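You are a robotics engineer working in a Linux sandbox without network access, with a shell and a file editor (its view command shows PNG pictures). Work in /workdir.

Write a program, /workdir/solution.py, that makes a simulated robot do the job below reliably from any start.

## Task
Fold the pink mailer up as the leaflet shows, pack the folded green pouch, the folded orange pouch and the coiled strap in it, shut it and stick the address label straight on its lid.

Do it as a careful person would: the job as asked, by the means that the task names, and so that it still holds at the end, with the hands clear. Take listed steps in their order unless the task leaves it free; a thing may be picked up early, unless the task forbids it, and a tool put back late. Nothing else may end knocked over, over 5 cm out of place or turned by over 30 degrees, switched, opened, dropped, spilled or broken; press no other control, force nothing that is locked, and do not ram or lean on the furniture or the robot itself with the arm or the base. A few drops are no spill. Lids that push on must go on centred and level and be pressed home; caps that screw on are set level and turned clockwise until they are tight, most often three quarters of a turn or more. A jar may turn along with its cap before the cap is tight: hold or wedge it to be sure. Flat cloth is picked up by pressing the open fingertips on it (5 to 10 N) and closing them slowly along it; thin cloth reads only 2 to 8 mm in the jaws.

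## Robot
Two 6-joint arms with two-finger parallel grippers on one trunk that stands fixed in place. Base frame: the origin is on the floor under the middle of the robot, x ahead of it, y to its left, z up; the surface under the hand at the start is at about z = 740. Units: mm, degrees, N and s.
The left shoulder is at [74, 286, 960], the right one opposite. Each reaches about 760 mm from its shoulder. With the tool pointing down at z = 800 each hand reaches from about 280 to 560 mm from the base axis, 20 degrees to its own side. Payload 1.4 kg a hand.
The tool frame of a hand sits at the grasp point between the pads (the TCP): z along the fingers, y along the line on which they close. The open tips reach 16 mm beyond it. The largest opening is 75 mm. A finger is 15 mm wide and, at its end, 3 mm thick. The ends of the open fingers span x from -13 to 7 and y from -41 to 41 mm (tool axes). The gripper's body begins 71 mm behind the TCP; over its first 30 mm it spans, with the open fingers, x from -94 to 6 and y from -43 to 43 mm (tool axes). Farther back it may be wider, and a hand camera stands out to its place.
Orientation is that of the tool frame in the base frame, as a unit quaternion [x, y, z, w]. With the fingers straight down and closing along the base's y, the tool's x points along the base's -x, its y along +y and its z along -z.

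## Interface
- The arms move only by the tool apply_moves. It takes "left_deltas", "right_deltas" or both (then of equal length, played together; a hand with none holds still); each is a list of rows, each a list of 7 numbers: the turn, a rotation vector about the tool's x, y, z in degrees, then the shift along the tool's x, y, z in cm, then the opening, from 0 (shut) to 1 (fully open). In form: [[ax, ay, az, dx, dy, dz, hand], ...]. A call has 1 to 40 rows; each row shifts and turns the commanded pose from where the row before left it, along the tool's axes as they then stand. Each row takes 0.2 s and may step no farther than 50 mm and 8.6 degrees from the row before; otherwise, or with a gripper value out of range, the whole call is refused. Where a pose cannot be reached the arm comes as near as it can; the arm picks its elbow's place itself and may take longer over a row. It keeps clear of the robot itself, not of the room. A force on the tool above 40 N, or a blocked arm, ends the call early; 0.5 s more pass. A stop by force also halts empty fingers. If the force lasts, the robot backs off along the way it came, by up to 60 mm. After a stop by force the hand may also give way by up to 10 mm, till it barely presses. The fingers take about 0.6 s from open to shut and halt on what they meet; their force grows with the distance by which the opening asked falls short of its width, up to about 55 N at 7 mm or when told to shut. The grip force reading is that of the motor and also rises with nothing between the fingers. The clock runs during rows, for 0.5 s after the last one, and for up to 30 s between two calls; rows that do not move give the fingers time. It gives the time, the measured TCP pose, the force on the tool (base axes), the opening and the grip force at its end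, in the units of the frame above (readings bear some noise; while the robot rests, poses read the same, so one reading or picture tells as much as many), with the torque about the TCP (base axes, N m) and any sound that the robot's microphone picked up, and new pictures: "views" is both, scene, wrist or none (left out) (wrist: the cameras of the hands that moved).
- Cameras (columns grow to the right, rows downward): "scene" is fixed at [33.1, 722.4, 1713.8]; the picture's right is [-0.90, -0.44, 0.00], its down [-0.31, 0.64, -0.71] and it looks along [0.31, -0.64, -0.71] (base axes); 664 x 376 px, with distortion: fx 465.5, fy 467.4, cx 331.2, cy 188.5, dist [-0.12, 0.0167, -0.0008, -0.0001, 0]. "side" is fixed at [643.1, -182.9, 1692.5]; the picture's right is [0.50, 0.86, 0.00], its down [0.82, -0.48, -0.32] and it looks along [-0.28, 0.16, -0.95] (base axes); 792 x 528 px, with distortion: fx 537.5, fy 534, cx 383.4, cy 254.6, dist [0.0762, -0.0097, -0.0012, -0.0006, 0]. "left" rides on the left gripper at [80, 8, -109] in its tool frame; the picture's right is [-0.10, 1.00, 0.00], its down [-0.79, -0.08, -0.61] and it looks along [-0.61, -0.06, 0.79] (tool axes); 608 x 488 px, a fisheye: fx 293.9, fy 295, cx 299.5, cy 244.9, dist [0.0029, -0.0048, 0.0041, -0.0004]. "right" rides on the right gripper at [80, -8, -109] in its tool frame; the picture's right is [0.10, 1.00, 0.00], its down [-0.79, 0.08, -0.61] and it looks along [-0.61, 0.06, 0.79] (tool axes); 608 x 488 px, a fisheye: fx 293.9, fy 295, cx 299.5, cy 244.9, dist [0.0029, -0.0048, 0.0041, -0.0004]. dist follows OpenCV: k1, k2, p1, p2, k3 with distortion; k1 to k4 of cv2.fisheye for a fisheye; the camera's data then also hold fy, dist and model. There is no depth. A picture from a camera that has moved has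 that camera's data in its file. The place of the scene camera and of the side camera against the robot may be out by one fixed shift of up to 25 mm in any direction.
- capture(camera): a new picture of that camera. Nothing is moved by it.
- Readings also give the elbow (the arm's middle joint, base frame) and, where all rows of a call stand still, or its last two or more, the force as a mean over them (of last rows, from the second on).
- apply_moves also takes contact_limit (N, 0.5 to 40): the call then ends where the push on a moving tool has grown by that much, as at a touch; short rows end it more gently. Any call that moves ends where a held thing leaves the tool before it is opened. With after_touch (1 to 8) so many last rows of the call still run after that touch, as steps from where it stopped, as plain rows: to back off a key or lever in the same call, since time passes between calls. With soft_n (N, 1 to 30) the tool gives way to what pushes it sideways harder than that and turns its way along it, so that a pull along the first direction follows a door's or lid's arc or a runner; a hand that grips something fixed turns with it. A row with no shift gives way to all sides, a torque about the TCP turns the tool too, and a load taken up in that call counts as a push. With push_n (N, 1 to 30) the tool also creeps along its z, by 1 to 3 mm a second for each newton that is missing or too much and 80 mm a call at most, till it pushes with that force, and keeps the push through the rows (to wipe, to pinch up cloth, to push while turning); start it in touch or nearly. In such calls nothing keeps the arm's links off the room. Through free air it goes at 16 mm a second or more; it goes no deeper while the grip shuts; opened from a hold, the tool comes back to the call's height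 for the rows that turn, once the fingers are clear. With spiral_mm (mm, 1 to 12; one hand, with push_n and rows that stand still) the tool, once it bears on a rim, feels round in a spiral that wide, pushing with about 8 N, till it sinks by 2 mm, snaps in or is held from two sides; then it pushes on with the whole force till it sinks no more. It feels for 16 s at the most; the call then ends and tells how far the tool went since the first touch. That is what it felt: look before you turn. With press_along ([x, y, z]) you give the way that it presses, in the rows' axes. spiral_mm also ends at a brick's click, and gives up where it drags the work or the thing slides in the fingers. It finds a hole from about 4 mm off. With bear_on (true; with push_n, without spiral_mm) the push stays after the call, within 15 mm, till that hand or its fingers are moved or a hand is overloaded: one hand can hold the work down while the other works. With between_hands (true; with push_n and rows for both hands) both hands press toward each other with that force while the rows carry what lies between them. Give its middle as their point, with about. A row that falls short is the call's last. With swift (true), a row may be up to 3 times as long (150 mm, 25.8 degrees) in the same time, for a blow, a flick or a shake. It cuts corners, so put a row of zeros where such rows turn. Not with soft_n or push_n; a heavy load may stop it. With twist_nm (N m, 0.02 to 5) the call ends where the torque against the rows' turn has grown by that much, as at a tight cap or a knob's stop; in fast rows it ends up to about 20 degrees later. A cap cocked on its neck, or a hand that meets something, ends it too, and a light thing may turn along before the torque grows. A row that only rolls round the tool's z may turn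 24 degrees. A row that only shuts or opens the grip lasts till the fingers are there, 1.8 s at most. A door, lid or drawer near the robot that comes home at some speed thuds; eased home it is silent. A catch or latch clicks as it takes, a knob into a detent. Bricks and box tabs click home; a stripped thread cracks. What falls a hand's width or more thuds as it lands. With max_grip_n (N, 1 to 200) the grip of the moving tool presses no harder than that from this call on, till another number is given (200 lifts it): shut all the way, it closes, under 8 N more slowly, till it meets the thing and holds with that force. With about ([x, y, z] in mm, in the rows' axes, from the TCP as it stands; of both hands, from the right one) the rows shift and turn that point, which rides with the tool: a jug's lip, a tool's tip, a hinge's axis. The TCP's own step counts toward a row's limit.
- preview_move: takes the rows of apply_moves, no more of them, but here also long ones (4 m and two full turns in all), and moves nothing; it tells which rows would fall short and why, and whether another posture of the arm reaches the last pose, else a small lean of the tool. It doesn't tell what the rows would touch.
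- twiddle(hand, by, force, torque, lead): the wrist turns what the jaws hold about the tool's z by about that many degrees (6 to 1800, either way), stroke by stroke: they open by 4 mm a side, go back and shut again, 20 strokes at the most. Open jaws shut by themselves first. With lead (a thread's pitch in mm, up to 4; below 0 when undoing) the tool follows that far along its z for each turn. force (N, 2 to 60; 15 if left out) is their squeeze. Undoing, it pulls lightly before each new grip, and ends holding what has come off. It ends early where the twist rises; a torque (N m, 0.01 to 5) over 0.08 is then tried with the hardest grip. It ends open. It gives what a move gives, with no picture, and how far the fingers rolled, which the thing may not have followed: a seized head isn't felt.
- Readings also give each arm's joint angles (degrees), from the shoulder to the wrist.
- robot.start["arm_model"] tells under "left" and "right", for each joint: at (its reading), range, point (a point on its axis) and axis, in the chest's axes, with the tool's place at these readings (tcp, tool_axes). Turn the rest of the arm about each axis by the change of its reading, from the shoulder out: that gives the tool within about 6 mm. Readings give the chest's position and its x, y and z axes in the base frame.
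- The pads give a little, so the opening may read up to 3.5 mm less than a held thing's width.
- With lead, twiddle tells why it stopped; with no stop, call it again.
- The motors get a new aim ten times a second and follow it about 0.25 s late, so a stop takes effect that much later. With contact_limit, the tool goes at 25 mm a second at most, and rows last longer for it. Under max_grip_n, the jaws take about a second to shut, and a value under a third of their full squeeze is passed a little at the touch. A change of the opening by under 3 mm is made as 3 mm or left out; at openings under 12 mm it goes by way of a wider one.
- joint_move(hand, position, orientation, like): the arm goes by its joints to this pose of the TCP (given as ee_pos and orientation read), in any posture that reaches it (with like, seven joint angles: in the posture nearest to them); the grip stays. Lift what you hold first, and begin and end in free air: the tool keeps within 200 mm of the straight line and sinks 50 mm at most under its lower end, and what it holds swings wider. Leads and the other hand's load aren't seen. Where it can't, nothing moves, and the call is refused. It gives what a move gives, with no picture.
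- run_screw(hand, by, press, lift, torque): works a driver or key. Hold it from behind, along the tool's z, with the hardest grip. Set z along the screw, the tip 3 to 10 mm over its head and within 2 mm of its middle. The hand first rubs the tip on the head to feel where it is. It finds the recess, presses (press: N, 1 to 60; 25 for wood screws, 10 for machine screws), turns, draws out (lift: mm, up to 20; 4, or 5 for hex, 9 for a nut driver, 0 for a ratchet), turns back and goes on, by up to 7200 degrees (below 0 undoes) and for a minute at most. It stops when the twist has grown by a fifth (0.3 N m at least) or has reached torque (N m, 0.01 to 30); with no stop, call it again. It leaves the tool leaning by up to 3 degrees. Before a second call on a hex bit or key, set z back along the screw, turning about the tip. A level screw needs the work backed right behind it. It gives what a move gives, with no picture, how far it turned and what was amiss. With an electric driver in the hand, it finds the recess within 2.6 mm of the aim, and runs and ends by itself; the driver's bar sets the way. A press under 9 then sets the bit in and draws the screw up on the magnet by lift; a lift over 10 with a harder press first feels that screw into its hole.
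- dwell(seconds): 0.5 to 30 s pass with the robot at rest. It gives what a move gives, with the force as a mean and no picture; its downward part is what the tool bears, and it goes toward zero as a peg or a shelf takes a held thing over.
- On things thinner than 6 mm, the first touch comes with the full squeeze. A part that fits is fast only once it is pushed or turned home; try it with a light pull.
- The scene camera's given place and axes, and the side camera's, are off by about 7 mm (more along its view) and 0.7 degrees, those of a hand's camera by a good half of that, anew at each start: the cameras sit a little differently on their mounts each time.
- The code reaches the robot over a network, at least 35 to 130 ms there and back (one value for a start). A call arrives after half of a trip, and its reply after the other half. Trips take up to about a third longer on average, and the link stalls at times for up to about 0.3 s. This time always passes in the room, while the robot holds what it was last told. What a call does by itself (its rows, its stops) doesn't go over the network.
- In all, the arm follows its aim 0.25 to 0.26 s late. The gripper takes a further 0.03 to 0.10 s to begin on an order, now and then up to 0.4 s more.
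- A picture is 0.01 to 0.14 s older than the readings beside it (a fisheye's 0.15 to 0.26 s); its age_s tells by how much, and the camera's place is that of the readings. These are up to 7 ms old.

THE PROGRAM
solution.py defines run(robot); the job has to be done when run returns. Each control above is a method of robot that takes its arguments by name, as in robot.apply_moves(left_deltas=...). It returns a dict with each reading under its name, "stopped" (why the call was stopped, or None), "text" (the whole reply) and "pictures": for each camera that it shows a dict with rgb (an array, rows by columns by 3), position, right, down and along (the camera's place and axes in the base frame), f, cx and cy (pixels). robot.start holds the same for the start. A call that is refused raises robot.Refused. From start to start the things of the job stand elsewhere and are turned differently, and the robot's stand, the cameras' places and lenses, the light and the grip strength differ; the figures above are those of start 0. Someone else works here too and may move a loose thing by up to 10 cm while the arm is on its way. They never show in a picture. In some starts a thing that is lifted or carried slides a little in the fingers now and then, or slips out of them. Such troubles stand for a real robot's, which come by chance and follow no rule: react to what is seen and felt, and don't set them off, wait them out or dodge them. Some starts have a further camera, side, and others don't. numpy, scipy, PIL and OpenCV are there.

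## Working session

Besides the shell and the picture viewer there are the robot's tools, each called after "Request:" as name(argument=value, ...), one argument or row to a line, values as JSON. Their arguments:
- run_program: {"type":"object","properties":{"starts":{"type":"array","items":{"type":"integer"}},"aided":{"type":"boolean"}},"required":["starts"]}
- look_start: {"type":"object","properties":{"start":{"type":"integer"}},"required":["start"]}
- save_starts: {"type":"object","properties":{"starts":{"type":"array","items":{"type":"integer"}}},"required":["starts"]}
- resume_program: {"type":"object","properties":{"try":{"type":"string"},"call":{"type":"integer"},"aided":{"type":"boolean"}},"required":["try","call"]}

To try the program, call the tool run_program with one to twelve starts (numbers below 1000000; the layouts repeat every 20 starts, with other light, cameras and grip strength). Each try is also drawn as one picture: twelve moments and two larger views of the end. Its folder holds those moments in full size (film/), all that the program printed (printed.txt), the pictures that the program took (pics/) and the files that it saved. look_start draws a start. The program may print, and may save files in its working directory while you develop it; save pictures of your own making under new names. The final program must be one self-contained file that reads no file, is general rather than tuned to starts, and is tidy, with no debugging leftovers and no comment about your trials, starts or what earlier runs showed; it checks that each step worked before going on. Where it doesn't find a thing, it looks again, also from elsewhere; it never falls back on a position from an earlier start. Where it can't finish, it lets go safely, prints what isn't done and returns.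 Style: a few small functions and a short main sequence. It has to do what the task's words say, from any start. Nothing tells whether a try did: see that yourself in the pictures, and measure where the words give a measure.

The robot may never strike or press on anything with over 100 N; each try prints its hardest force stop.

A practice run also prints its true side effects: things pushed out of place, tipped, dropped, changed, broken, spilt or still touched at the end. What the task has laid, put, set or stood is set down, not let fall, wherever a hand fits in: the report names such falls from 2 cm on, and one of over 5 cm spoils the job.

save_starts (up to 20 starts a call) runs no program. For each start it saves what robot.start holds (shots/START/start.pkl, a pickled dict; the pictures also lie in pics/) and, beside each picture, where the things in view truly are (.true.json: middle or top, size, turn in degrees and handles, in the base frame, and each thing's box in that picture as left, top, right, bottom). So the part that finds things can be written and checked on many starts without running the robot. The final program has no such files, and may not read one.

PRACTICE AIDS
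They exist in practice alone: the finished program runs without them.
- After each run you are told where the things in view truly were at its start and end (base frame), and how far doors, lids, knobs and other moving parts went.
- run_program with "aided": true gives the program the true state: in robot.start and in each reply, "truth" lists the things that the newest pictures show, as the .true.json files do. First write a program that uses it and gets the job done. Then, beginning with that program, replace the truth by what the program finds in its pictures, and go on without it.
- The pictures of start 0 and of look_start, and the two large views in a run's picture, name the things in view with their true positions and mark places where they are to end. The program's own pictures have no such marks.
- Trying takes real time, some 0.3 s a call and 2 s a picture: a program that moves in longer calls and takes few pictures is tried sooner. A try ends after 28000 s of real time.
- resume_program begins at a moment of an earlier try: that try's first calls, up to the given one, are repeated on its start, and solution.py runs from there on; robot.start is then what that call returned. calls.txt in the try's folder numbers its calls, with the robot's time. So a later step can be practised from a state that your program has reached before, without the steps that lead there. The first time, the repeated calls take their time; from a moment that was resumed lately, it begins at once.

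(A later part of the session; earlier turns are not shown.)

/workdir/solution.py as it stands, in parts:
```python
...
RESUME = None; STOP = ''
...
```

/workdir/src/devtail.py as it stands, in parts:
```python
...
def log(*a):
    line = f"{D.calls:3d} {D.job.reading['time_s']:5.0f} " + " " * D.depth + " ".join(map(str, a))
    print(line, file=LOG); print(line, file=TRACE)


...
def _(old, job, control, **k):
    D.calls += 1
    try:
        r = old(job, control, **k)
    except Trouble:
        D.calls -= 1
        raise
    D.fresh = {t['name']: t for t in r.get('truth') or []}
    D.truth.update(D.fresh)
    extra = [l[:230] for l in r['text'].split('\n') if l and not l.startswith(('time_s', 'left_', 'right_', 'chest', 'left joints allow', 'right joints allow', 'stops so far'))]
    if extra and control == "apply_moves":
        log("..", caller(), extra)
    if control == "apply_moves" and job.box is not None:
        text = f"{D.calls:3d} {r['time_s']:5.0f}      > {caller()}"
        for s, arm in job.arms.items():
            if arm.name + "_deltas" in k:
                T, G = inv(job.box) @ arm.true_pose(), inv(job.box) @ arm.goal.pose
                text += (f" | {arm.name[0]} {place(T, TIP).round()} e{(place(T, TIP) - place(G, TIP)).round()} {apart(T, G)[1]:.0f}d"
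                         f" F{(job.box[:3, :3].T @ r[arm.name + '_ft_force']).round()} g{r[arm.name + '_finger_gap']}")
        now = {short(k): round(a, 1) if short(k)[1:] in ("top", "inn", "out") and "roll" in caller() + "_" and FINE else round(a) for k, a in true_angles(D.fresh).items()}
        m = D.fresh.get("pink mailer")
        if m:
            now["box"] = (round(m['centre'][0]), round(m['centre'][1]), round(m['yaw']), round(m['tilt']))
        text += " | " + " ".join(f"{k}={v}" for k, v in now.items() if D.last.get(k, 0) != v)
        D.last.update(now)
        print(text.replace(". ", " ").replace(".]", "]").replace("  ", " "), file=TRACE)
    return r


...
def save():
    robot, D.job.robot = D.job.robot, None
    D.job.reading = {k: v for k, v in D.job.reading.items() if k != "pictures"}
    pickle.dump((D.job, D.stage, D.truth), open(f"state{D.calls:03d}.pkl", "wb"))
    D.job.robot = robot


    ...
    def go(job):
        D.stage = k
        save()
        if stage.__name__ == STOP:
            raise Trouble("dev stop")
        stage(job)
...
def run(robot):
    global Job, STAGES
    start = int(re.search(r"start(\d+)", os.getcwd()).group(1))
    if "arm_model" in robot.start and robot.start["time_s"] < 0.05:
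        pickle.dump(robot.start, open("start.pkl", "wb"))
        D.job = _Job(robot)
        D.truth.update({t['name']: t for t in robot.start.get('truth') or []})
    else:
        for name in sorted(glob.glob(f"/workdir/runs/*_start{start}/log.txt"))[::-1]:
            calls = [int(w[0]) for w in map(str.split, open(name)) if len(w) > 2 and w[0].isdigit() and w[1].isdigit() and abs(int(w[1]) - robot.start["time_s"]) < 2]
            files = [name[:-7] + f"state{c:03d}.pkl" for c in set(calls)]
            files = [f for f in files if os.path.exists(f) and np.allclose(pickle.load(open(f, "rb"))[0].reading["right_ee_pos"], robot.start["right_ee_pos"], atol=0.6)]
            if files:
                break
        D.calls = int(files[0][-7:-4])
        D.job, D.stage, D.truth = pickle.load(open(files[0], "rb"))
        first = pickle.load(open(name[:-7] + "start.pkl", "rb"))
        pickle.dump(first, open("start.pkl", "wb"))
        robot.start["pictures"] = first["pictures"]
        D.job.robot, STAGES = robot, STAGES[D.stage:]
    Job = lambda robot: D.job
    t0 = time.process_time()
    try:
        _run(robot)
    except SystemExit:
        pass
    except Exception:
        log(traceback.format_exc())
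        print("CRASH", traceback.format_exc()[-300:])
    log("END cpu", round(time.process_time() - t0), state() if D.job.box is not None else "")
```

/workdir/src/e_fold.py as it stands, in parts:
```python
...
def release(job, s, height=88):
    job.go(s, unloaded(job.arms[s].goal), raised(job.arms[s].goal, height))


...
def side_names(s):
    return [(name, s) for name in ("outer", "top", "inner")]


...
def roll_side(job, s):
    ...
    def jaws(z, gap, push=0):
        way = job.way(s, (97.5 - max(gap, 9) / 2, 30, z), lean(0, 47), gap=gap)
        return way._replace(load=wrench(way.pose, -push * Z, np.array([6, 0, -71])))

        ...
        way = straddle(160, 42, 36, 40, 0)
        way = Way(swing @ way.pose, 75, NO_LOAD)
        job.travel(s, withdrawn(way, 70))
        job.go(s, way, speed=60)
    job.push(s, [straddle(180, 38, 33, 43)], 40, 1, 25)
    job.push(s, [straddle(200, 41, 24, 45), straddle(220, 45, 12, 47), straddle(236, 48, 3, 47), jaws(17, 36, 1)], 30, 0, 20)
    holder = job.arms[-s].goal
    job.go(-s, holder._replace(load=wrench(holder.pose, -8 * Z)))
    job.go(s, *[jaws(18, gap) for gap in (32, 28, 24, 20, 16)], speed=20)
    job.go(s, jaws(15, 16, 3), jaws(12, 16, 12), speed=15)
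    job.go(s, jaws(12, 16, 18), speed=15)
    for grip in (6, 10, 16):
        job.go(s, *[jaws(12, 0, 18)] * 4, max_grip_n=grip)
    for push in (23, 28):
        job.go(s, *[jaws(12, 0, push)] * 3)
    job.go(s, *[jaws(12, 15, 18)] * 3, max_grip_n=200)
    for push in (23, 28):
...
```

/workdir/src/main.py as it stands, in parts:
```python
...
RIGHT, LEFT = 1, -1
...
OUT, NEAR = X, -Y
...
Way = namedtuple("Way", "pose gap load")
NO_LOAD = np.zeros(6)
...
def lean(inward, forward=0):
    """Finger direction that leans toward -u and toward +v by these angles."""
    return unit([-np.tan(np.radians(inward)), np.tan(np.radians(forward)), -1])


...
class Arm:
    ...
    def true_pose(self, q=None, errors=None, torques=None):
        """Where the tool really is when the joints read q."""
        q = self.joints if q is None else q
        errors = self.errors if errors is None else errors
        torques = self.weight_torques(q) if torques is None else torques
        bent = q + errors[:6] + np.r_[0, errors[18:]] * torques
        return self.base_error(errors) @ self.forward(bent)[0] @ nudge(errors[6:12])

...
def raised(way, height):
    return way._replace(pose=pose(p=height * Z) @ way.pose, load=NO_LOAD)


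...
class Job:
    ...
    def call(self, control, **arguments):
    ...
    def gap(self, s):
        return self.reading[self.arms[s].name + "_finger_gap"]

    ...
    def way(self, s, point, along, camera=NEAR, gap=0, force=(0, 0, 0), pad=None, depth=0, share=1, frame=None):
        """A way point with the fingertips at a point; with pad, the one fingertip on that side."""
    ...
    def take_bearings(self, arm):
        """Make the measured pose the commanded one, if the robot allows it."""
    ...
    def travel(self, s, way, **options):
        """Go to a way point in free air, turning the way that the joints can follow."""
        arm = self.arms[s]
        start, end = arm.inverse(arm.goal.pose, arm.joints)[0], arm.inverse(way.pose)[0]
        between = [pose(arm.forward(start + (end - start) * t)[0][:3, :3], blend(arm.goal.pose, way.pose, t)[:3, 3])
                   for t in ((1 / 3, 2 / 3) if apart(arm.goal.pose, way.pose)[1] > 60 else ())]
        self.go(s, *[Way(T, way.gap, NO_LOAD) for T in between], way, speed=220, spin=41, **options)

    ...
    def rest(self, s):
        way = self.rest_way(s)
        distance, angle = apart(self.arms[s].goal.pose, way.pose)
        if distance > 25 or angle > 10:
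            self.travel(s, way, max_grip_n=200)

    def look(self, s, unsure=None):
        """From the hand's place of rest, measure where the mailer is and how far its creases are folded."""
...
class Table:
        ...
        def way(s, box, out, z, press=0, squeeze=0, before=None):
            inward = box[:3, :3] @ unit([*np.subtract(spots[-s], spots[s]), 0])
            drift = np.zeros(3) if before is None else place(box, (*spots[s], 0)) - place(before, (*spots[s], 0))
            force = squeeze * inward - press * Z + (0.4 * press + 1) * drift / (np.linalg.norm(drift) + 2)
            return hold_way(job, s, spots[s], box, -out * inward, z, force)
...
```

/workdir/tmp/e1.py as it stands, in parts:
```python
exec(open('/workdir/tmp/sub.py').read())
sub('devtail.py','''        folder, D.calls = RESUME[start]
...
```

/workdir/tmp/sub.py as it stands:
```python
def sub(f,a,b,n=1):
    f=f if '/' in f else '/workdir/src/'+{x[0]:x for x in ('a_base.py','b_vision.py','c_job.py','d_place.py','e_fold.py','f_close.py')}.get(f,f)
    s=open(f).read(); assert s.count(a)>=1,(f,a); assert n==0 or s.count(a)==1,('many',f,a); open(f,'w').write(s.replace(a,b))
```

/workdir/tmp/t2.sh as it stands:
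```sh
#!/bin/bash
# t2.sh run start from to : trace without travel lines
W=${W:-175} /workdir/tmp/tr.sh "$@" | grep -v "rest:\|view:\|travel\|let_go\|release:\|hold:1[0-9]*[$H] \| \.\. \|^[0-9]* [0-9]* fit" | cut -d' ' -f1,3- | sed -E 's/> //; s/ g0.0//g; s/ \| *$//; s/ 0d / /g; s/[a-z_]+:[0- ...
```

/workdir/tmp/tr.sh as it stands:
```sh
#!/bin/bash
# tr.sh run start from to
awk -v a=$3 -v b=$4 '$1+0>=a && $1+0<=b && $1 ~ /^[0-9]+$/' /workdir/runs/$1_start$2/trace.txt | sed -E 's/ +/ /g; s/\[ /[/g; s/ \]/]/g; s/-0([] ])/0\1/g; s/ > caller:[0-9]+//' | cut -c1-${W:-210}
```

Request:
resume_program(
  try="073_start3",
  call=319,
  aided=true,
)

```text
start 3: the program ran to its end; ended at 604 s after 44 calls; force stops 0; side effects: post box is still touched; picture: runs/074_start3/film.png
truly, at the start (base frame, mm): pink mailer middle [331.0, 190.0, 741.0], turned -98.0 degrees; folded green pouch middle [597.0, -19.0, 749.0], turned 33.0 degrees; pink mailer inside top [335.0, 189.0, 743.0], turned -98.0 degrees; folded orange pouch middle [414.0, -257.0, 749.0], turned 73.0 degrees; coiled strap middle [288.0, -168.0, 749.0], turned -82.0 degrees; address label middle [636.0, 461.0, 815.0], turned -56.0 degrees; pink mailer right inner wall middle [303.0, -2.0, 741.0], turned to 0.0 degrees (shut 90.0, open 0.0); pink mailer right wall top middle [308.0, 31.0, 741.0], turned to 0.0 degrees (shut 90.0, open 0.0); pink mailer right outer wall middle [312.0, 64.0, 741.0], turned to -0.0 degrees (shut 90.0, open 0.0); pink mailer right back ear middle [399.0, 61.0, 741.0], turned to 0.0 degrees (shut 90.0, open 0.0); pink mailer front wall middle [245.0, 202.0, 741.0], turned to 0.0 degrees (shut 90.0, open 0.0); pink mailer right front ear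 middle [229.0, 86.0, 741.0], turned to -0.0 degrees (shut 90.0, open 0.0); pink mailer right lid wing middle [487.0, 58.0, 741.0], turned to 0.0 degrees (shut 90.0, open 0.0); pink mailer left front ear middle [264.0, 318.0, 741.0], turned to -0.0 degrees (shut 90.0, open 0.0); pink mailer back wall middle [417.0, 177.0, 741.0], turned to -0.0 degrees (shut 90.0, open 0.0); pink mailer left outer wall middle [350.0, 315.0, 741.0], turned to -0.0 degrees (shut 90.0, open 0.0)
truly, at the end (base frame, mm): pink mailer middle [407.0, 11.0, 741.0], turned -86.0 degrees; folded green pouch middle [525.0, -320.0, 749.0], turned 27.0 degrees; pink mailer inside top [411.0, 11.0, 743.0], turned -86.0 degrees; folded orange pouch middle [400.0, -319.0, 749.0], turned 27.0 degrees; coiled strap middle [327.0, -402.0, 749.0], turned -103.0 degrees; address label middle [636.0, 461.0, 815.0], turned -56.0 degrees; pink mailer left wall top middle [401.0, 104.0, 804.0], turned to 69.4 degrees (shut 90.0, open 0.0); pink mailer left front ear middle [368.0, 101.0, 772.0], turned to 89.5 degrees (shut 90.0, open 0.0); pink mailer front wall middle [350.0, 7.0, 772.0], turned to 87.6 degrees (shut 90.0, open 0.0); pink mailer left inner wall middle [401.0, 100.0, 775.0], turned to 109.4 degrees (shut 90.0, open 0.0); pink mailer left outer wall middle [401.0, 107.0, 772.0], turned to 89.9 degrees (shut 90.0, open 0.0); pink mailer right front ear middle [381.0, -85.0, 772.0], turned to 87.0 degrees (shut 90.0, open 0.0); pink mailer left back ear middle [435.0, 106.0, 773.0], turned to 89.5 degrees (shut 90.0, open 0.0); pink mailer right back ear middle [449.0, -82.0, 773.0], turned to 81.9 degrees (shut 90.0, open 0.0); pink mailer back wall middle [467.0, 15.0, 772.0], turned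 to 84.6 degrees (shut 90.0, open 0.0); pink mailer right outer wall middle [416.0, -115.0, 742.0], turned to 0.3 degrees (shut 90.0, open 0.0)
truly, parts that move: pink mailer right inner wall turns from 90 (shut) to 0 (open) degrees: 0 at the start, 0 to 26.5 on the way, 8.6 at the end; pink mailer right wall top turns from 90 (shut) to 0 (open) degrees: 0 at the start, 0 to 13.8 on the way, 0.3 at the end; pink mailer right outer wall turns from 90 (shut) to 0 (open) degrees: -0 at the start, -0.1 to 0.3 on the way, 0.3 at the end; pink mailer right back ear turns from 90 (shut) to 0 (open) degrees: 0 at the start, -13.5 to 146.7 on the way, 81.9 at the end; pink mailer front wall turns from 90 (shut) to 0 (open) degrees: 0 at the start, 0 to 149.3 on the way, 87.6 at the end; pink mailer right front ear turns from 90 (shut) to 0 (open) degrees: -0 at the start, -38 to 155.9 on the way, 87 at the end; pink mailer right lid wing turns from 90 (shut) to 0 (open) degrees: 0 at the start, 0 to 0 on the way, 0 at the end; pink mailer left front ear turns from 90 (shut) to 0 (open) degrees: -0 at the start, -38 to 152.7 on the way, 89.5 at the end
```

```bash
cd /workdir; tmp/t2.sh 074 3 335 400
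```

```text
335 hold:1251 | r [39 -16 17] e[1 0 2] F[-1 0 1] | Linn=11.5 Rtop=0.3 Ltop=1.4
336 hold:1252 | r [42 -20 -1] e[4 -4 -3] 1d F[0 0 22]
338 true_up_walls:1527 | l [-119 106 114] e[1 2 -4] 1d F[-1 3 0]
339 true_up_walls:1528 | l [-121 60 125] e[-1 4 -2] F[-1 4 0] | Lwing=9 back=85
340 true_up_walls:1529 | l [-193 34 144] e[2 2 0] 1d F[-2 5 -2] | Lwing=1
342 true_up_walls:1533 | l [-68 -87 39] e[2 0 2] F[0 0 1]
343 true_up_walls:1534 | l [-69 -59 48] e[1 -2 1] F[-1 -1 1] | front=91 Lfe=87 Lout=39
344 true_up_walls:1535 | l [-72 -95 130] e[-2 0 -1] 1d F[0 0 -1] | front=89 Lfe=85
346 raise_side:1577 | l [-180 27 72] e[-1 -1 0] F[-1 2 -2]
347 raise_side:1578 | l [-76 25 106] e[1 -3 0] 1d F[0 2 -2] | Linn=16 front=88 Ltop=6 Lbe=90 Lout=90 back=84 Lfe=90
348 roll_side:1600 | r [41 -19 0] e[3 -3 -3] F[1 -1 23] | l [-74 28 68] e[4 0 5] 2d F[0 2 4] g60.9 | Ltop=30.5 Linn=31.4 Lout=90.4
349 roll_side:1607 | r [42 -20 -1] e[4 -4 -4] 1d F[0 0 22] | l [-76 27 52] e[-1 -1 -2] 1d F[1 0 2] g54.6 | Ltop=59.0 Linn=32.5 Lout=90.3
350 roll_side:1608 | r [42 -20 -1] e[4 -4 -4] 1d F[0 -1 23] | l [-73 33 22] e[7 3 5] 2d F[0 0 2] g37.2 | Lbe=89 Linn=57.5 Lout=89.3 Ltop=91.3 box=(407, 12, -86, 0)
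351 roll_side:1610 | r [40 -17 3] e[2 -1 0] 1d F[0 3 9] | Linn=57.4 Lout=89.2 Ltop=91.4 Lfe=89
352 roll_side:1611 | l [-82 34 22] e[7 4 4] 2d F[0 -2 2] g16.9 | Linn=92.3 Lout=89.3 Ltop=77.3 back=85 box=(407, 11, -86, 0)
353 roll_side:1612 | l [-83 33 16] e[6 3 4] 2d F[1 -1 10] g16.6 | Linn=95.3 Lout=89.1 Ltop=75.6
354 roll_side:1613 | l [-85 31 12] e[5 1 0] 1d F[2 -1 17] g16.9
355 roll_side:1615 | l [-85 30 12] e[8 0 0] 1d F[4 0 15] g16.8 | Linn=95.4
356 roll_side:1615 | l [-85 31 12] e[8 1 0] 1d F[4 1 16] g16.5 | Linn=95.6 Lout=89.2 Ltop=75.4
357 roll_side:1615 | l [-86 30 12] e[7 0 0] 1d F[3 0 17] g16.1 | Linn=96.3 Ltop=75.0
358 roll_side:1617 | l [-87 29 11] e[6 -1 -1] 1d F[4 1 21] g16.1 | Linn=96.7 Ltop=74.8
359 roll_side:1617 | l [-87 28 9] e[6 -2 -3] 1d F[3 -1 24] g15.9 | Linn=97.0 Ltop=74.7
360 roll_side:1618 | l [-85 31 13] e[5 1 1] 1d F[1 1 14] g14.8 | Lbe=90 Lout=89.8 Linn=109.3 Ltop=69.5 Lfe=90
361 roll_side:1620 | l [-86 29 11] e[4 -1 0] 1d F[0 -1 22] g15.0
362 roll_side:1620 | l [-89 27 6] e[1 -3 -5] 1d F[0 0 24] g15.0 | Linn=109.2
363 roll_side:1621 | l [-82 -23 68] e[1 2 -1] F[0 1 -1] g30.1 | Ltop=69.4 Linn=109.4 Lout=89.9 Rout=0.3
363 END cpu 1 (397,15,-87) err(-5,-9,-1) front=88 back=89[85] Rinn=16 Rbe=86[82] Lout=90 Ltop=45[69] Linn=45[109] Lfe=86[90] Lbe=86[90]
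```

View /workdir/runs/074_start3/film.png

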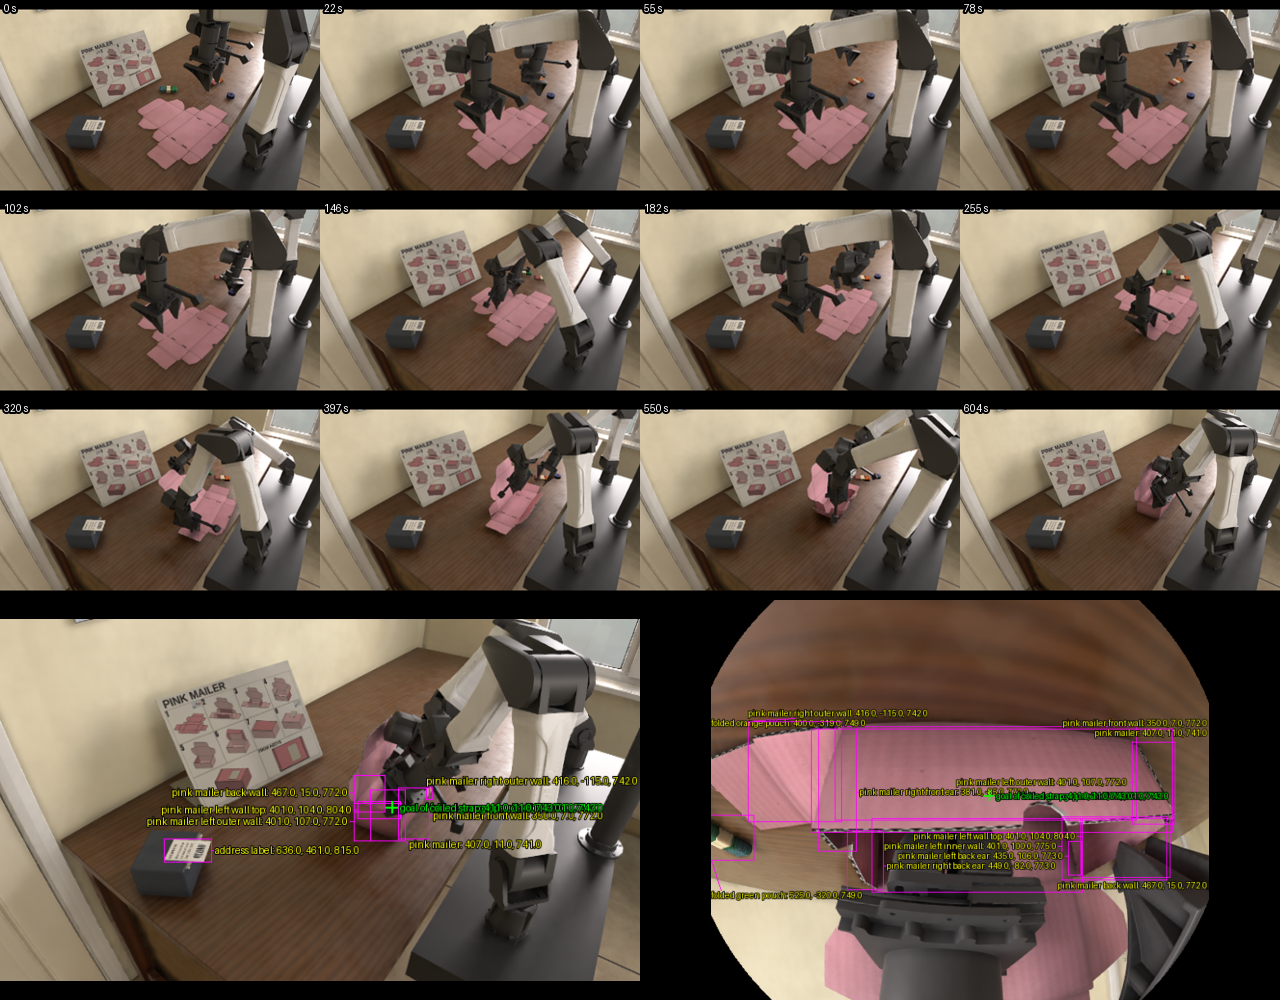

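```bash
cd /workdir; ls -la runs/073_start3/state319.pkl; python3 - <<'E'
exec(open('/workdir/tmp/sub.py').read())
D='/workdir/src/devtail.py'
sub(D,'''        for name in sorted(glob.glob(f"/workdir/runs/*_start{start}/log.txt"))[::-1]:
''','''        for name in sorted(glob.glob(f"/workdir/runs/*_start{start}/log.txt"))[::-1] if not RESUME else ():
''')
sub(D,'''        D.calls = int(files[0][-7:-4])
''','''        if RESUME:
            name = f"/workdir/runs/{RESUME[0]:03d}_start{start}/log.txt"
            files = [f for f in sorted(glob.glob(name[:-7] + "state*.pkl")) if int(f[-7:-4]) <= RESUME[1]][-1:]
        D.calls = RESUME[1] if RESUME else int(files[0][-7:-4])
''')
sub(D,'''        D.job.robot, STAGES = robot, STAGES[D.stage:]
''','''        D.job.robot, STAGES = robot, STAGES[D.stage:]
        if RESUME:
            job = D.job
            job.reading = robot.start
            job.call("dwell", seconds=0.5)
            for s, arm in job.arms.items():
                job.take_bearings(arm)
                arm.gap = min(75, job.gap(s))
                arm.goal = Way(arm.true_pose(), arm.gap, NO_LOAD)
        if "experiment" in globals():
            STAGES = (experiment,)
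''')
sub(D,'''    log("END cpu"''','''    save()
    log("END cpu"''')
E
cat > src/build.sh <<'E'
#!/bin/sh
# build.sh [dev|exp [RESUME [STOP]]] -> solution.py
cd /workdir/src; cat a_base.py b_vision.py c_job.py d_place.py e_fold.py f_close.py > main.py
if [ -n "$1" ]; then (cat main.py; echo; echo "RESUME = ${2:-None}; STOP = '$3'"; [ "$1" = exp ] && cat exp.py; cat devtail.py) > ../solution.py; else cp main.py ../solution.py; fi
E
cat > src/exp.py <<'E'
def experiment(job):
    s = LEFT
    job.angles.update({("outer", s): 90, ("top", s): 90, ("inner", s): 90, "back": 88, "front": 88})
    job.fixed.update(side_names(s))
    release(job, -s)
    job.rest(-s)
    job.look(s)
    def roll_at(z, push=0):
        return job.way(s, (91, 0, z), lean(14, 12), OUT, 30, force=(0, 0, -push))
    job.travel(s, roll_at(110))
    job.go(s, roll_at(78))
    job.go(s, roll_at(66), roll_at(66, 5), speed=20)
    for push in (10, 15, 20, 24, 28, 31, 34, 37):
        job.go(s, *[roll_at(65, push)] * 3)
        if job.clicks > 1:
            break
    job.go(s, roll_at(65), roll_at(110))
    raise SystemExit
E
sed -i 's/ and "roll" in caller() + "_" and FINE/ and FINE and ("roll" in caller() or "exper" in caller() or "seat" in caller())/' src/devtail.py
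cp runs/073_start3/state319.pkl runs/074_start3/; sh src/build.sh exp "(74,363)"; python3 -c "import ast;ast.parse(open('solution.py').read())"; sed -n '/^STAGES/,$p' src/f_close.py
```

```text
-rw-r--r-- 1 agent agent 118614 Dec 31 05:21 runs/073_start3/state319.pkl
STAGES = (survey, make_room, fold_walls, fold_sides, pack, close_mailer, label_mailer)


def run(robot):
    cv2.setNumThreads(1)
    job, left = Job(robot), list(STAGES)
    try:
        while left:
            left[0](job)
            left.pop(0)
        print("The mailer is folded, packed, shut and labelled.")
    except Trouble as trouble:
        print(f"Stopped: {trouble}. Not done: {', '.join(stage.__name__.replace('_', ' ') for stage in left)}.")
        try:
            job.let_go()
        except Trouble as further:
            print(f"The hands could not be drawn back fully: {further}.")
```

Request:
resume_program(
  try="074_start3",
  call=363,
  aided=true,
)

```text
start 3: the program ran to its end; ended at 632 s after 21 calls; force stops 0; side effects: none; picture: runs/075_start3/film.png
truly, at the start (base frame, mm): pink mailer middle [331.0, 190.0, 741.0], turned -98.0 degrees; folded green pouch middle [597.0, -19.0, 749.0], turned 33.0 degrees; pink mailer inside top [335.0, 189.0, 743.0], turned -98.0 degrees; folded orange pouch middle [414.0, -257.0, 749.0], turned 73.0 degrees; coiled strap middle [288.0, -168.0, 749.0], turned -82.0 degrees; address label middle [636.0, 461.0, 815.0], turned -56.0 degrees; pink mailer right inner wall middle [303.0, -2.0, 741.0], turned to 0.0 degrees (shut 90.0, open 0.0); pink mailer right wall top middle [308.0, 31.0, 741.0], turned to 0.0 degrees (shut 90.0, open 0.0); pink mailer right outer wall middle [312.0, 64.0, 741.0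], turned to -0.0 degrees (shut 90.0, open 0.0); pink mailer right back ear middle [399.0, 61.0, 741.0], turned to 0.0 degrees (shut 90.0, open 0.0); pink mailer front wall middle [245.0, 202.0, 741.0], turned to 0.0 degrees (shut 90.0, open 0.0); pink mailer right front ear middle [229.0, 86.0, 741.0], turned to -0.0 degrees (shut 90.0, open 0.0); pink mailer right lid wing middle [487.0, 58.0, 741.0], turned to 0.0 degrees (shut 90.0, open 0.0); pink mailer left front ear middle [264.0, 318.0, 741.0], turned to -0.0 degrees (shut 90.0, open 0.0); pink mailer back wall middle [417.0, 177.0, 741.0], turned to -0.0 degrees (shut 90.0, open 0.0); pink mailer left outer wall middle [350.0, 315.0, 741.0], turned to -0.0 degrees (shut 90.0, open 0.0)
truly, at the end (base frame, mm): pink mailer middle [411.0, -3.0, 741.0], turned -84.0 degrees; folded green pouch middle [525.0, -320.0, 749.0], turned 27.0 degrees; pink mailer inside top [415.0, -2.0, 743.0], turned -84.0 degrees; folded orange pouch middle [400.0, -319.0, 749.0], turned 27.0 degrees; coiled strap middle [327.0, -402.0, 749.0], turned -103.0 degrees; address label middle [636.0, 461.0, 815.0], turned -56.0 degrees; pink mailer left lid wing middle [452.0, 109.0, 858.0], turned to 1.0 degrees (shut 90.0, open 0.0); pink mailer left inner wall middle [399.0, 104.0, 801.0], turned to 65.2 degrees (shut 90.0, open 0.0); pink mailer left wall top middle [396.0, 133.0, 790.0], turned to 51.3 degrees (shut 90.0, open 0.0); pink mailer left front ear middle [368.0, 88.0, 772.0], turned to 84.1 degrees (shut 90.0, open 0.0); pink mailer left back ear middle [433.0, 95.0, 772.0], turned to 83.8 degrees (shut 90.0, open 0.0); pink mailer left outer wall middle [398.0, 113.0, 764.0], turned to 47.1 degrees (shut 90.0,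 open 0.0); pink mailer lid middle [464.0, 3.0, 857.0], turned to 8.6 degrees (shut 90.0, open 0.0); pink mailer tuck flap middle [456.0, 2.0, 938.0], turned to -0.3 degrees (shut 90.0, open 0.0); pink mailer front wall middle [353.0, -9.0, 772.0], turned to 87.6 degrees (shut 90.0, open 0.0); pink mailer back wall middle [468.0, 3.0, 772.0], turned to 87.3 degrees (shut 90.0, open 0.0)
truly, parts that move: pink mailer right inner wall turns from 90 (shut) to 0 (open) degrees: 0 at the start, 0 to 8.6 on the way, 8.6 at the end; pink mailer right wall top turns from 90 (shut) to 0 (open) degrees: 0 at the start, 0 to 0.3 on the way, 0.3 at the end; pink mailer right outer wall turns from 90 (shut) to 0 (open) degrees: -0 at the start, -0 to 0.3 on the way, -0 at the end; pink mailer right back ear turns from 90 (shut) to 0 (open) degrees: 0 at the start, 0 to 81.9 on the way, 81.9 at the end; pink mailer front wall turns from 90 (shut) to 0 (open) degrees: 0 at the start, 0 to 91.3 on the way, 87.6 at the end; pink mailer right front ear turns from 90 (shut) to 0 (open) degrees: -0 at the start, -0 to 87.1 on the way, 86.9 at the end; pink mailer right lid wing turns from 90 (shut) to 0 (open) degrees: 0 at the start, 0 to 0 on the way, 0 at the end; pink mailer left front ear turns from 90 (shut) to 0 (open) degrees: -0 at the start, -0 to 90 on the way, 84.1 at the end
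```

```bash
cd /workdir; W=220 tmp/tr.sh 075 3 363 400
```

```text
367 608 > experiment:1964>release:1256 | r [37 -17 89] e[2 -2 -4] 1d F[2 -3 -1] g0.0 | Ltop=50.2 Linn=65.7 Lfe=87 Lout=68.8 front=88 Lbe=86 lid=9 Lwing=1 Rfe=87 back=84 box=(410, 1, -85, 0)
368 610 > rest:788>travel:734 | r [170 -79 140] e[-1 1 0] 0d F[-1 2 0] g0.0 | Ltop=50 Linn=66 Lout=68 box=(410, 0, -85, 0)
369 613 > rest:788>travel:734 | l [-179 -63 136] e[-1 -3 -4] 1d F[1 -1 1] g0.0 | Ltop=51 Linn=65 Lfe=85 Lout=51 Rinn=9 box=(411, -3, -84, 0)
370 614 > view:765>wait:758 | l [-179 -62 136] e[0 -2 -4] 0d F[0 0 -1] g0.0 | 
371 614 > view:765>wait:758 | l [-179 -62 136] e[0 -2 -4] 0d F[0 1 -1] g0.0 | 
372 614 look (401,-3,-85) err(-1,-10,-1) front=84 back=92 Rinn=14[9] Rfe=85 Rbe=86 Lout=90[51] Ltop=90[51] Linn=90[65] Lfe=86 Lbe=86
373 616 > experiment:1969>travel:734 | l [-92 1 110] e[-1 1 0] 1d F[-2 -3 0] g30.3 | Linn=64.9 Ltop=50.6 Lbe=83 Lout=51.4
374 617 > experiment:1970 | l [-89 2 81] e[2 2 3] 0d F[0 0 1] g30.3 | 
375 618 > experiment:1971 | l [-92 1 67] e[-1 1 1] 0d F[1 2 7] g30.1 | Linn=65.9 Ltop=52.2 Lout=49.8 Lbe=82
376 620 > experiment:1973 | l [-92 -1 65] e[-1 -1 0] 0d F[0 0 10] g30.1 | Ltop=52.3 Lout=49.6
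377 621 > experiment:1973 | l [-93 -1 64] e[-2 -1 -1] 0d F[0 1 16] g30.0 | Ltop=52.5 Lout=49.3 back=85 box=(411, -3, -84, 1)
378 622 > experiment:1973 | l [-94 -3 63] e[-3 -3 -2] 1d F[-1 0 22] g29.8 | Ltop=52.8 Lout=49.0
379 624 > experiment:1973 | l [-97 -6 60] e[-6 -6 -5] 2d F[0 0 25] g29.8 | Ltop=53.2 Lout=48.7
380 625 > experiment:1973 | l [-98 -7 56] e[-7 -7 -9] 2d F[-1 0 28] g29.7 | Linn=66.1 Ltop=53.4 Lout=48.4 back=86
381 626 > experiment:1973 | l [-98 -7 56] e[-7 -7 -9] 2d F[0 2 30] g29.7 | Linn=66.2 Ltop=53.6 Lout=48.1 Lbe=83
382 628 > experiment:1973 | l [-99 -7 55] e[-8 -7 -10] 2d F[0 0 34] g29.5 | Linn=66.6 Ltop=53.7 Lout=47.8 back=87 box=(411, -3, -84, 2)
383 629 > experiment:1973 | l [-99 -7 55] e[-8 -7 -10] 2d F[-1 0 34] g29.5 | Ltop=54.0 Lout=47.6 Lbe=84
384 632 > experiment:1976 | l [-92 0 107] e[-1 0 -3] 0d F[2 2 0] g30.3 | Linn=65.2 Ltop=51.3 Lfe=84 Lout=47.1 box=(411, -3, -84, 0)
384 632 END cpu 0 (401,-3,-85) err(-1,-10,-1) front=84[88] back=92[87] lid=0[9] Rinn=14 Rfe=85 Lout=90[47] Lbe=86
```

```bash
cd /workdir; diff tmp/e_fold.keep src/e_fold.py; python3 - <<'E'
exec(open('/workdir/tmp/sub.py').read())
s=open('/workdir/src/e_fold.py').read()
a=s.index('    job.go(s, *[jaws(18, gap) for gap in (32, 28, 24, 20, 16)], speed=20)')
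b=s.index('    raise SystemExit')
s=s[:a]+'''    job.go(s, *[jaws(18, gap) for gap in (32, 28, 24, 20, 16, 0, 0, 0)], speed=20)
    job.go(s, jaws(15, 0, 3), jaws(12, 0, 14), speed=15)
    job.go(s, jaws(12, 14, 10), jaws(12, 14, 10), jaws(17, 30), raised(jaws(17, 30), 75))
    def roll_at(z, push=0):
        return job.way(s, (91, 0, z), lean(14, 12), OUT, 30, force=(0, 0, -push))
    job.travel(s, roll_at(100))
    job.go(s, roll_at(78))
    job.go(s, roll_at(66), roll_at(66, 5), speed=20)
    for push in (10, 15, 20, 24, 28, 31, 34, 37):
        job.go(s, *[roll_at(65, push)] * 3)
        if job.clicks > 1:
            break
    job.go(s, roll_at(65), roll_at(110))
'''+s[b:]
open('/workdir/src/e_fold.py','w').write(s)
E
sh src/build.sh dev
```

```text
369,374c369,380
<     job.go(s, *[jaws(17, gap) for gap in (32, 28, 24, 20, 17, 14, 10)], *[jaws(18, 0)] * 3, speed=20)
<     if job.gap(s) < 11:
<         job.go(s, jaws(17, 11), jaws(15, 11, 3), jaws(11, 11, 20), speed=15)
<     job.go(s, jaws(17 if job.gap(s) > 11 else 12, 14), jaws(17, 30), withdrawn(jaws(17, 30), 75))
<     if job.clicks - clicks < 2:
<         seat_side(job, s)
---
>     job.go(s, *[jaws(18, gap) for gap in (32, 28, 24, 20, 16)], speed=20)
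>     job.go(s, jaws(15, 16, 3), jaws(12, 16, 12), speed=15)
>     job.go(s, jaws(12, 16, 18), speed=15)
>     for grip in (6, 10, 16):
>         job.go(s, *[jaws(12, 0, 18)] * 4, max_grip_n=grip)
>     for push in (23, 28):
>         job.go(s, *[jaws(12, 0, push)] * 3)
>     job.go(s, *[jaws(12, 15, 18)] * 3, max_grip_n=200)
>     for push in (23, 28):
>         job.go(s, *[jaws(11, 15, push)] * 3)
>     job.go(s, jaws(12, 15), jaws(17, 30), withdrawn(jaws(17, 30), 75))
>     raise SystemExit
```

Request:
resume_program(
  try="073_start3",
  call=319,
  aided=true,
)

```text
start 3: the program ran to its end; ended at 600 s after 40 calls; force stops 0; side effects: post box is still touched; post box flap is still touched; picture: runs/076_start3/film.png
truly, at the start (base frame, mm): pink mailer middle [331.0, 190.0, 741.0], turned -98.0 degrees; folded green pouch middle [597.0, -19.0, 749.0], turned 33.0 degrees; pink mailer inside top [335.0, 189.0, 743.0], turned -98.0 degrees; folded orange pouch middle [414.0, -257.0, 749.0], turned 73.0 degrees; coiled strap middle [288.0, -168.0, 749.0], turned -82.0 degrees; address label middle [636.0, 461.0, 815.0], turned -56.0 degrees; pink mailer right inner wall middle [303.0, -2.0, 741.0], turned to 0.0 degrees (shut 90.0, open 0.0); pink mailer right wall top middle [308.0, 31.0, 741.0], turned to 0.0 degrees (shut 90.0, open 0.0); pink mailer right outer wall middle [312.0, 64.0, 741.0], turned to -0.0 degrees (shut 90.0, open 0.0); pink mailer right back ear middle [399.0, 61.0, 741.0], turned to 0.0 degrees (shut 90.0, open 0.0); pink mailer front wall middle [245.0, 202.0, 741.0], turned to 0.0 degrees (shut 90.0, open 0.0); pink mailer right front ear middle [229.0, 86.0, 741.0], turned to -0.0 degrees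 (shut 90.0, open 0.0); pink mailer right lid wing middle [487.0, 58.0, 741.0], turned to 0.0 degrees (shut 90.0, open 0.0); pink mailer left front ear middle [264.0, 318.0, 741.0], turned to -0.0 degrees (shut 90.0, open 0.0); pink mailer back wall middle [417.0, 177.0, 741.0], turned to -0.0 degrees (shut 90.0, open 0.0); pink mailer left outer wall middle [350.0, 315.0, 741.0], turned to -0.0 degrees (shut 90.0, open 0.0)
truly, at the end (base frame, mm): pink mailer middle [408.0, 10.0, 741.0], turned -86.0 degrees; folded green pouch middle [525.0, -320.0, 749.0], turned 27.0 degrees; pink mailer inside top [412.0, 10.0, 743.0], turned -86.0 degrees; folded orange pouch middle [400.0, -319.0, 749.0], turned 27.0 degrees; coiled strap middle [327.0, -402.0, 749.0], turned -103.0 degrees; address label middle [636.0, 461.0, 815.0], turned -56.0 degrees; pink mailer front wall middle [350.0, 6.0, 772.0], turned to 88.0 degrees (shut 90.0, open 0.0); pink mailer left wall top middle [402.0, 103.0, 803.0], turned to 85.6 degrees (shut 90.0, open 0.0); pink mailer left lid wing middle [457.0, 120.0, 858.0], turned to 1.0 degrees (shut 90.0, open 0.0); pink mailer right front ear middle [381.0, -86.0, 772.0], turned to 86.9 degrees (shut 90.0, open 0.0); pink mailer right back ear middle [447.0, -84.0, 772.0], turned to 81.8 degrees (shut 90.0, open 0.0); pink mailer back wall middle [466.0, 14.0, 772.0], turned to 87.2 degrees (shut 90.0, open 0.0); pink mailer left outer wall middle [402.0, 106.0, 772.0], turned to 89.5 degrees (shut 90.0, open 0.0); pink mailer left inner wall middle [402.0, 99.0, 773.0], turned to 93.7 degrees (shut 90.0, open 0.0); pink mailer left front ear middle [369.0, 100.0, 772.0], turned to 89.5 degrees (shut 90.0, open 0.0); pink mailer right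 outer wall middle [416.0, -116.0, 742.0], turned to 0.0 degrees (shut 90.0, open 0.0)
truly, parts that move: pink mailer right inner wall turns from 90 (shut) to 0 (open) degrees: 0 at the start, 0 to 8.6 on the way, 8.6 at the end; pink mailer right wall top turns from 90 (shut) to 0 (open) degrees: 0 at the start, 0 to 0.3 on the way, 0.3 at the end; pink mailer right outer wall turns from 90 (shut) to 0 (open) degrees: -0 at the start, -0 to -0 on the way, 0 at the end; pink mailer right back ear turns from 90 (shut) to 0 (open) degrees: 0 at the start, 0 to 81.9 on the way, 81.8 at the end; pink mailer front wall turns from 90 (shut) to 0 (open) degrees: 0 at the start, 0 to 90.2 on the way, 88 at the end; pink mailer right front ear turns from 90 (shut) to 0 (open) degrees: -0 at the start, -0 to 87.1 on the way, 86.9 at the end; pink mailer right lid wing turns from 90 (shut) to 0 (open) degrees: 0 at the start, 0 to 0 on the way, 0 at the end; pink mailer left front ear turns from 90 (shut) to 0 (open) degrees: -0 at the start, -0 to 90 on the way, 89.5 at the end
```

```bash
cd /workdir; W=220 tmp/t2.sh 076 3 350 400; grep heard runs/076_start3/log.txt
```

```text
350 roll_side:1608 | r [42 -20 0] e[4 -4 -3] 1d F[1 -1 22] | l [-73 32 22] e[7 2 5] 2d F[-1 -2 2] g37.2 | Lbe=89 Linn=57.4 Lout=88.6 Ltop=91.7 Lfe=89
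351 roll_side:1610 | r [40 -18 3] e[2 -2 0] F[1 -1 10] | Linn=57.2 Ltop=91.8
352 roll_side:1611 | l [-85 34 22] e[8 4 4] 1d F[3 1 0] g8.7 | Lbe=90 Lout=89.9 Linn=109.3 Ltop=70.8 front=87 Lfe=90 box=(408, 10, -86, 0)
353 roll_side:1612 | l [-86 33 19] e[7 3 7] 2d F[4 -2 18] g8.7 | Linn=109.0 Ltop=71.2 box=(407, 10, -86, 0)
354 .. roll_side:1613 ['heard: click, click']
354 roll_side:1613 | l [-85 29 89] e[-3 -1 -3] 1d F[-1 -1 -2] g29.7 | Ltop=85.6 front=88 Linn=93.7 Lout=89.5 back=86
356 roll_side:1617 | l [-90 1 82] e[1 1 4] 1d F[0 0 2] g29.7
357 roll_side:1618 | l [-93 -5 63] e[-2 -5 -3] 1d F[-2 -2 5] g29.7
358 roll_side:1620 | l [-93 -6 62] e[-2 -6 -3] 1d F[0 2 9] g29.5
359 roll_side:1623 | l [-92 -1 107] e[-1 -1 -3] F[0 1 -1] g29.7
359 END cpu 1 (397,15,-87) err(-6,-11,-1) front=88 back=89 Rinn=16 Rbe=86[82] Lout=90 Ltop=45[86] Linn=45[94] Lfe=86[90] Lbe=86
354   591  .. roll_side:1613 ['heard: click, click']
```

```bash
cd /workdir; python3 - <<'E'
exec(open('/workdir/tmp/sub.py').read())
sub('e','''    job.go(s, jaws(15, 0, 3), jaws(12, 0, 14), speed=15)
    job.go(s, jaws(12, 14, 10), jaws(12, 14, 10), jaws(17, 30), raised(jaws(17, 30), 75))
''','''    job.go(s, jaws(18, 14), jaws(18, 14), jaws(18, 30), raised(jaws(17, 30), 75))
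''')
E
sh src/build.sh dev
```

```text
(no output)
```

Request:
resume_program(
  try="073_start3",
  call=319,
  aided=true,
)

```text
start 3: the program ran to its end; ended at 608 s after 46 calls; force stops 0; side effects: post box is still touched; picture: runs/077_start3/film.png
truly, at the start (base frame, mm): pink mailer middle [331.0, 190.0, 741.0], turned -98.0 degrees; folded green pouch middle [597.0, -19.0, 749.0], turned 33.0 degrees; pink mailer inside top [335.0, 189.0, 743.0], turned -98.0 degrees; folded orange pouch middle [414.0, -257.0, 749.0], turned 73.0 degrees; coiled strap middle [288.0, -168.0, 749.0], turned -82.0 degrees; address label middle [636.0, 461.0, 815.0], turned -56.0 degrees; pink mailer right inner wall middle [303.0, -2.0, 741.0], turned to 0.0 degrees (shut 90.0, open 0.0); pink mailer right wall top middle [308.0, 31.0, 741.0], turned to 0.0 degrees (shut 90.0, open 0.0); pink mailer right outer wall middle [312.0, 64.0, 741.0], turned to -0.0 degrees (shut 90.0, open 0.0); pink mailer right back ear middle [399.0, 61.0, 741.0], turned to 0.0 degrees (shut 90.0, open 0.0); pink mailer front wall middle [245.0, 202.0, 741.0], turned to 0.0 degrees (shut 90.0, open 0.0); pink mailer right front ear middle [229.0, 86.0, 741.0], turned to -0.0 degrees (shut 90.0, open 0.0); pink mailer right lid wing middle [487.0, 58.0, 741.0], turned to 0.0 degrees (shut 90.0, open 0.0); pink mailer left front ear middle [264.0, 318.0, 741.0], turned to -0.0 degrees (shut 90.0, open 0.0); pink mailer back wall middle [417.0, 177.0, 741.0], turned to -0.0 degrees (shut 90.0, open 0.0); pink mailer left outer wall middle [350.0, 315.0, 741.0], turned to -0.0 degrees (shut 90.0, open 0.0)
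truly, at the end (base frame, mm): pink mailer middle [408.0, 11.0, 741.0], turned -86.0 degrees; folded green pouch middle [525.0, -320.0, 749.0], turned 27.0 degrees; pink mailer inside top [412.0, 11.0, 743.0], turned -86.0 degrees; folded orange pouch middle [400.0, -319.0, 749.0], turned 27.0 degrees; coiled strap middle [327.0, -402.0, 749.0], turned -103.0 degrees; address label middle [636.0, 461.0, 815.0], turned -56.0 degrees; pink mailer front wall middle [350.0, 7.0, 772.0], turned to 86.8 degrees (shut 90.0, open 0.0); pink mailer left wall top middle [401.0, 103.0, 804.0], turned to 69.5 degrees (shut 90.0, open 0.0); pink mailer right front ear middle [381.0, -85.0, 772.0], turned to 87.0 degrees (shut 90.0, open 0.0); pink mailer left lid wing middle [462.0, 122.0, 858.0], turned to 1.0 degrees (shut 90.0, open 0.0); pink mailer right back ear middle [449.0, -83.0, 773.0], turned to 81.8 degrees (shut 90.0, open 0.0); pink mailer left inner wall middle [402.0, 99.0, 775.0], turned to 108.7 degrees (shut 90.0, open 0.0); pink mailer back wall middle [467.0, 15.0, 772.0], turned to 84.0 degrees (shut 90.0, open 0.0); pink mailer left outer wall middle [401.0, 106.0, 772.0], turned to 89.8 degrees (shut 90.0, open 0.0); pink mailer left front ear middle [368.0, 101.0, 772.0], turned to 89.5 degrees (shut 90.0, open 0.0); pink mailer right outer wall middle [416.0, -116.0, 742.0], turned to 0.0 degrees (shut 90.0, open 0.0)
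truly, parts that move: pink mailer right inner wall turns from 90 (shut) to 0 (open) degrees: 0 at the start, 0 to 8.6 on the way, 8.6 at the end; pink mailer right wall top turns from 90 (shut) to 0 (open) degrees: 0 at the start, 0 to 0.3 on the way, 0.3 at the end; pink mailer right outer wall turns from 90 (shut) to 0 (open) degrees: -0 at the start, -0 to -0 on the way, 0 at the end; pink mailer right back ear turns from 90 (shut) to 0 (open) degrees: 0 at the start, 0 to 81.9 on the way, 81.8 at the end; pink mailer front wall turns from 90 (shut) to 0 (open) degrees: 0 at the start, 0 to 90.3 on the way, 86.8 at the end; pink mailer right front ear turns from 90 (shut) to 0 (open) degrees: -0 at the start, -0 to 87.1 on the way, 87 at the end; pink mailer right lid wing turns from 90 (shut) to 0 (open) degrees: 0 at the start, 0 to 0 on the way, 0 at the end; pink mailer left front ear turns from 90 (shut) to 0 (open) degrees: -0 at the start, -0 to 90 on the way, 89.5 at the end
```

```bash
cd /workdir; W=220 tmp/t2.sh 077 3 352 400; grep heard runs/077_start3/log.txt; grep -n "def \|click" dev/s2.py | head -60
```

```text
352 roll_side:1611 | l [-87 35 22] e[6 5 4] 1d F[3 2 0] g8.5 | Lbe=90 Lout=89.9 Linn=109.2 Ltop=71.0 front=87 Lfe=90 back=85 box=(408, 11, -86, 0)
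353 roll_side:1612 | l [-85 30 89] e[-3 0 -3] 1d F[1 1 -1] g29.5 | Ltop=69.4 Linn=109.1 Lout=89.8
355 roll_side:1616 | l [-91 0 80] e[0 0 2] 1d F[-2 -3 1] g29.5
356 roll_side:1617 | l [-92 -2 65] e[-1 -2 -1] 1d F[1 1 4] g29.5 | Ltop=69.5
357 roll_side:1619 | l [-93 -2 64] e[-2 -2 -1] 1d F[0 0 10] g29.4 | Linn=108.9
358 roll_side:1619 | l [-93 -3 63] e[-2 -3 -2] 1d F[0 0 15] g29.2
359 roll_side:1619 | l [-94 -6 61] e[-3 -6 -4] 2d F[-1 1 22] g29.2
360 roll_side:1619 | l [-95 -8 60] e[-4 -8 -5] 2d F[0 1 25] g29.1 | Linn=108.8
361 roll_side:1619 | l [-96 -9 56] e[-5 -9 -9] 3d F[0 1 27] g28.9
362 roll_side:1619 | l [-96 -10 55] e[-5 -10 -10] 3d F[0 2 30] g28.9 | Ltop=69.6
363 roll_side:1619 | l [-96 -10 55] e[-5 -10 -10] 3d F[-2 2 34] g28.9 | Linn=108.7
364 roll_side:1619 | l [-96 -10 55] e[-5 -10 -10] 3d F[-1 1 33] g28.9
365 roll_side:1622 | l [-92 -1 108] e[-1 -1 -2] 1d F[-2 -3 -1] g29.5 | Ltop=69.5
365 END cpu 1 (397,14,-87) err(-3,-11,-1) front=88 back=89[84] Rinn=15 Rbe=86[82] Lout=90 Ltop=45[70] Linn=45[109] Lfe=86[90] Lbe=86
2:def frame(x,y,yaw): return pose(rot(Z,yaw),[x,y,740])
3:def D(ln,az): return np.array([-np.sin(np.radians(ln))*np.cos(np.radians(az)),np.sin(np.radians(ln))*np.sin(np.radians(az)),-np.cos(np.radians(ln))])
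5:def hold(b,s,u=45,v=0,F=20,ln=8,fw=20,x=NEAR,z=2.7):
8:def unhold(b,s,d=85):
10:def curl(b,s,p,d,x,tilt,F=23,grip=6,fw=0):
12:    def C(z,t,g,f=0): return b.W(s,[*p,z],rot(d,fw)@(-Z*polar(t)[0]+d*polar(t)[1]),x=x,gap=g,pad=-d,force=(0,0,-f),at=np.interp(t,(-3,3),(.35,1)))
16:def uncurl(b,s):
18:def precurl(b,s):
21:def wallpt(k,a,r,off=0):
23:def wallf(k,a,f,steep=0):
25:def back_wall(b):
26:    def P(a,u,r,ln,az,f=0,off=0,steep=0): return b.W(1,[u,*wallpt(1,a,r,off)],D(ln,az),force=wallf(1,a,f,steep))
40:def cage_front(b,G):
47:def front_curl(b):
49:def front_wall(b):
50:    def P(a,r,n=0,f=0,ln=28,depth=0):
58:def angle(b,h,k):
60:def fpush(b,s,a,f=0,r=48,off=2.5,steep=0,u=30):
62:def front_over(b):
72:def earway(b,s,k,e,off=5,f=0,hgt=20,r=40,wall=84):
77:def ear(b,s,k,e0=-20,peak=150):
82:def bpush(b,s,a,off=9,u=78,r=42,f=0): return b.W(s,[u,*wallpt(1,a,r,off)],D(52,0),force=wallf(1,a,f))
83:def restore(b,s):
90:def raise_(b,s):
92:    def C(al,ga,r,ln,f=0,gap=0,az=30):
98:def straddle(b,s,ga,r,ln,fw=22,f=0,slack=1,v=-5):
103:def palm(b,s,z,f,gap,fw=48,v=34):
106:def roll(b,s):
118:def ready(b,*S): b.path({HAND[s]:[b.W(s,[200,-50,120],D(25,50))] for s in S})
119:def hold(b,s,u=45,v=-5,F=20,ln=8,fw=28,x=NEAR,z=2.7):
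122:def curl(b,s,p,d,x,tilt,F=23,grip=6,fw=0,span=71):
125:        def C(z,t,g,f=0): return b.W(s,[*p,z],rot(d,fw)@(-Z*polar(t)[0]+d*polar(t)[1]),x=x,gap=g,pad=-d,force=(0,0,-f),at=np.interp(t,(t0,t0+6),(at,1)))
131:def press_wall(b,P,key,goal=149):
137:def back_up(b):
138:    def P(a,u,r,ln,az,f=0,off=0,steep=0): return b.W(1,[u,*wallpt(1,a,r,off)],D(ln,az),force=wallf(1,a,f,steep))
151:def shove(b,G):
155:def front_curl(b):
158:def front_over(b):
165:def earway(b,s,k,e,off=5,f=0,hgt=20,r=None,wall=84):
171:def uncurl(b,s):
173:def front_over(b):
180:def fpush(b,s,a,f=0,r=48,off=2.5,steep=0,u=45,ln=32):
182:def front_over(b):
189:def safe(f):
190:    def run(robot):
194:def lean_on(b,h,ways,speed=50,k=1.2,spin=35):
197:    def counter(w):
201:def front_over(b):
208:def press_wall(b,P,key,goal=149):
215:def bpush(b,s,a,off=8,u=120,r=125,f=0): return b.W(s,[u,*wallpt(1,a,r,off)],D(58,0),force=wallf(1,a,f))
216:def restore(b,s,to=94):
223:def seat(b,s,v=0,F=20,u=91):
227:def raise_(b,s,v=22):
229:    def C(al,ga,r,ln,f=0,gap=0,az=30):
235:def roll(b,s,v=28):
244:def jaws(b,s,z,gap,f=0,v=30,fw=47,ln=0):
247:def roll_in(b,s,v=28):
254:def ease(b,s,F):
256:def roll_in(b,s,v=28):
263:def grab(b,s,F=12,v=-25,fw=43):
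```

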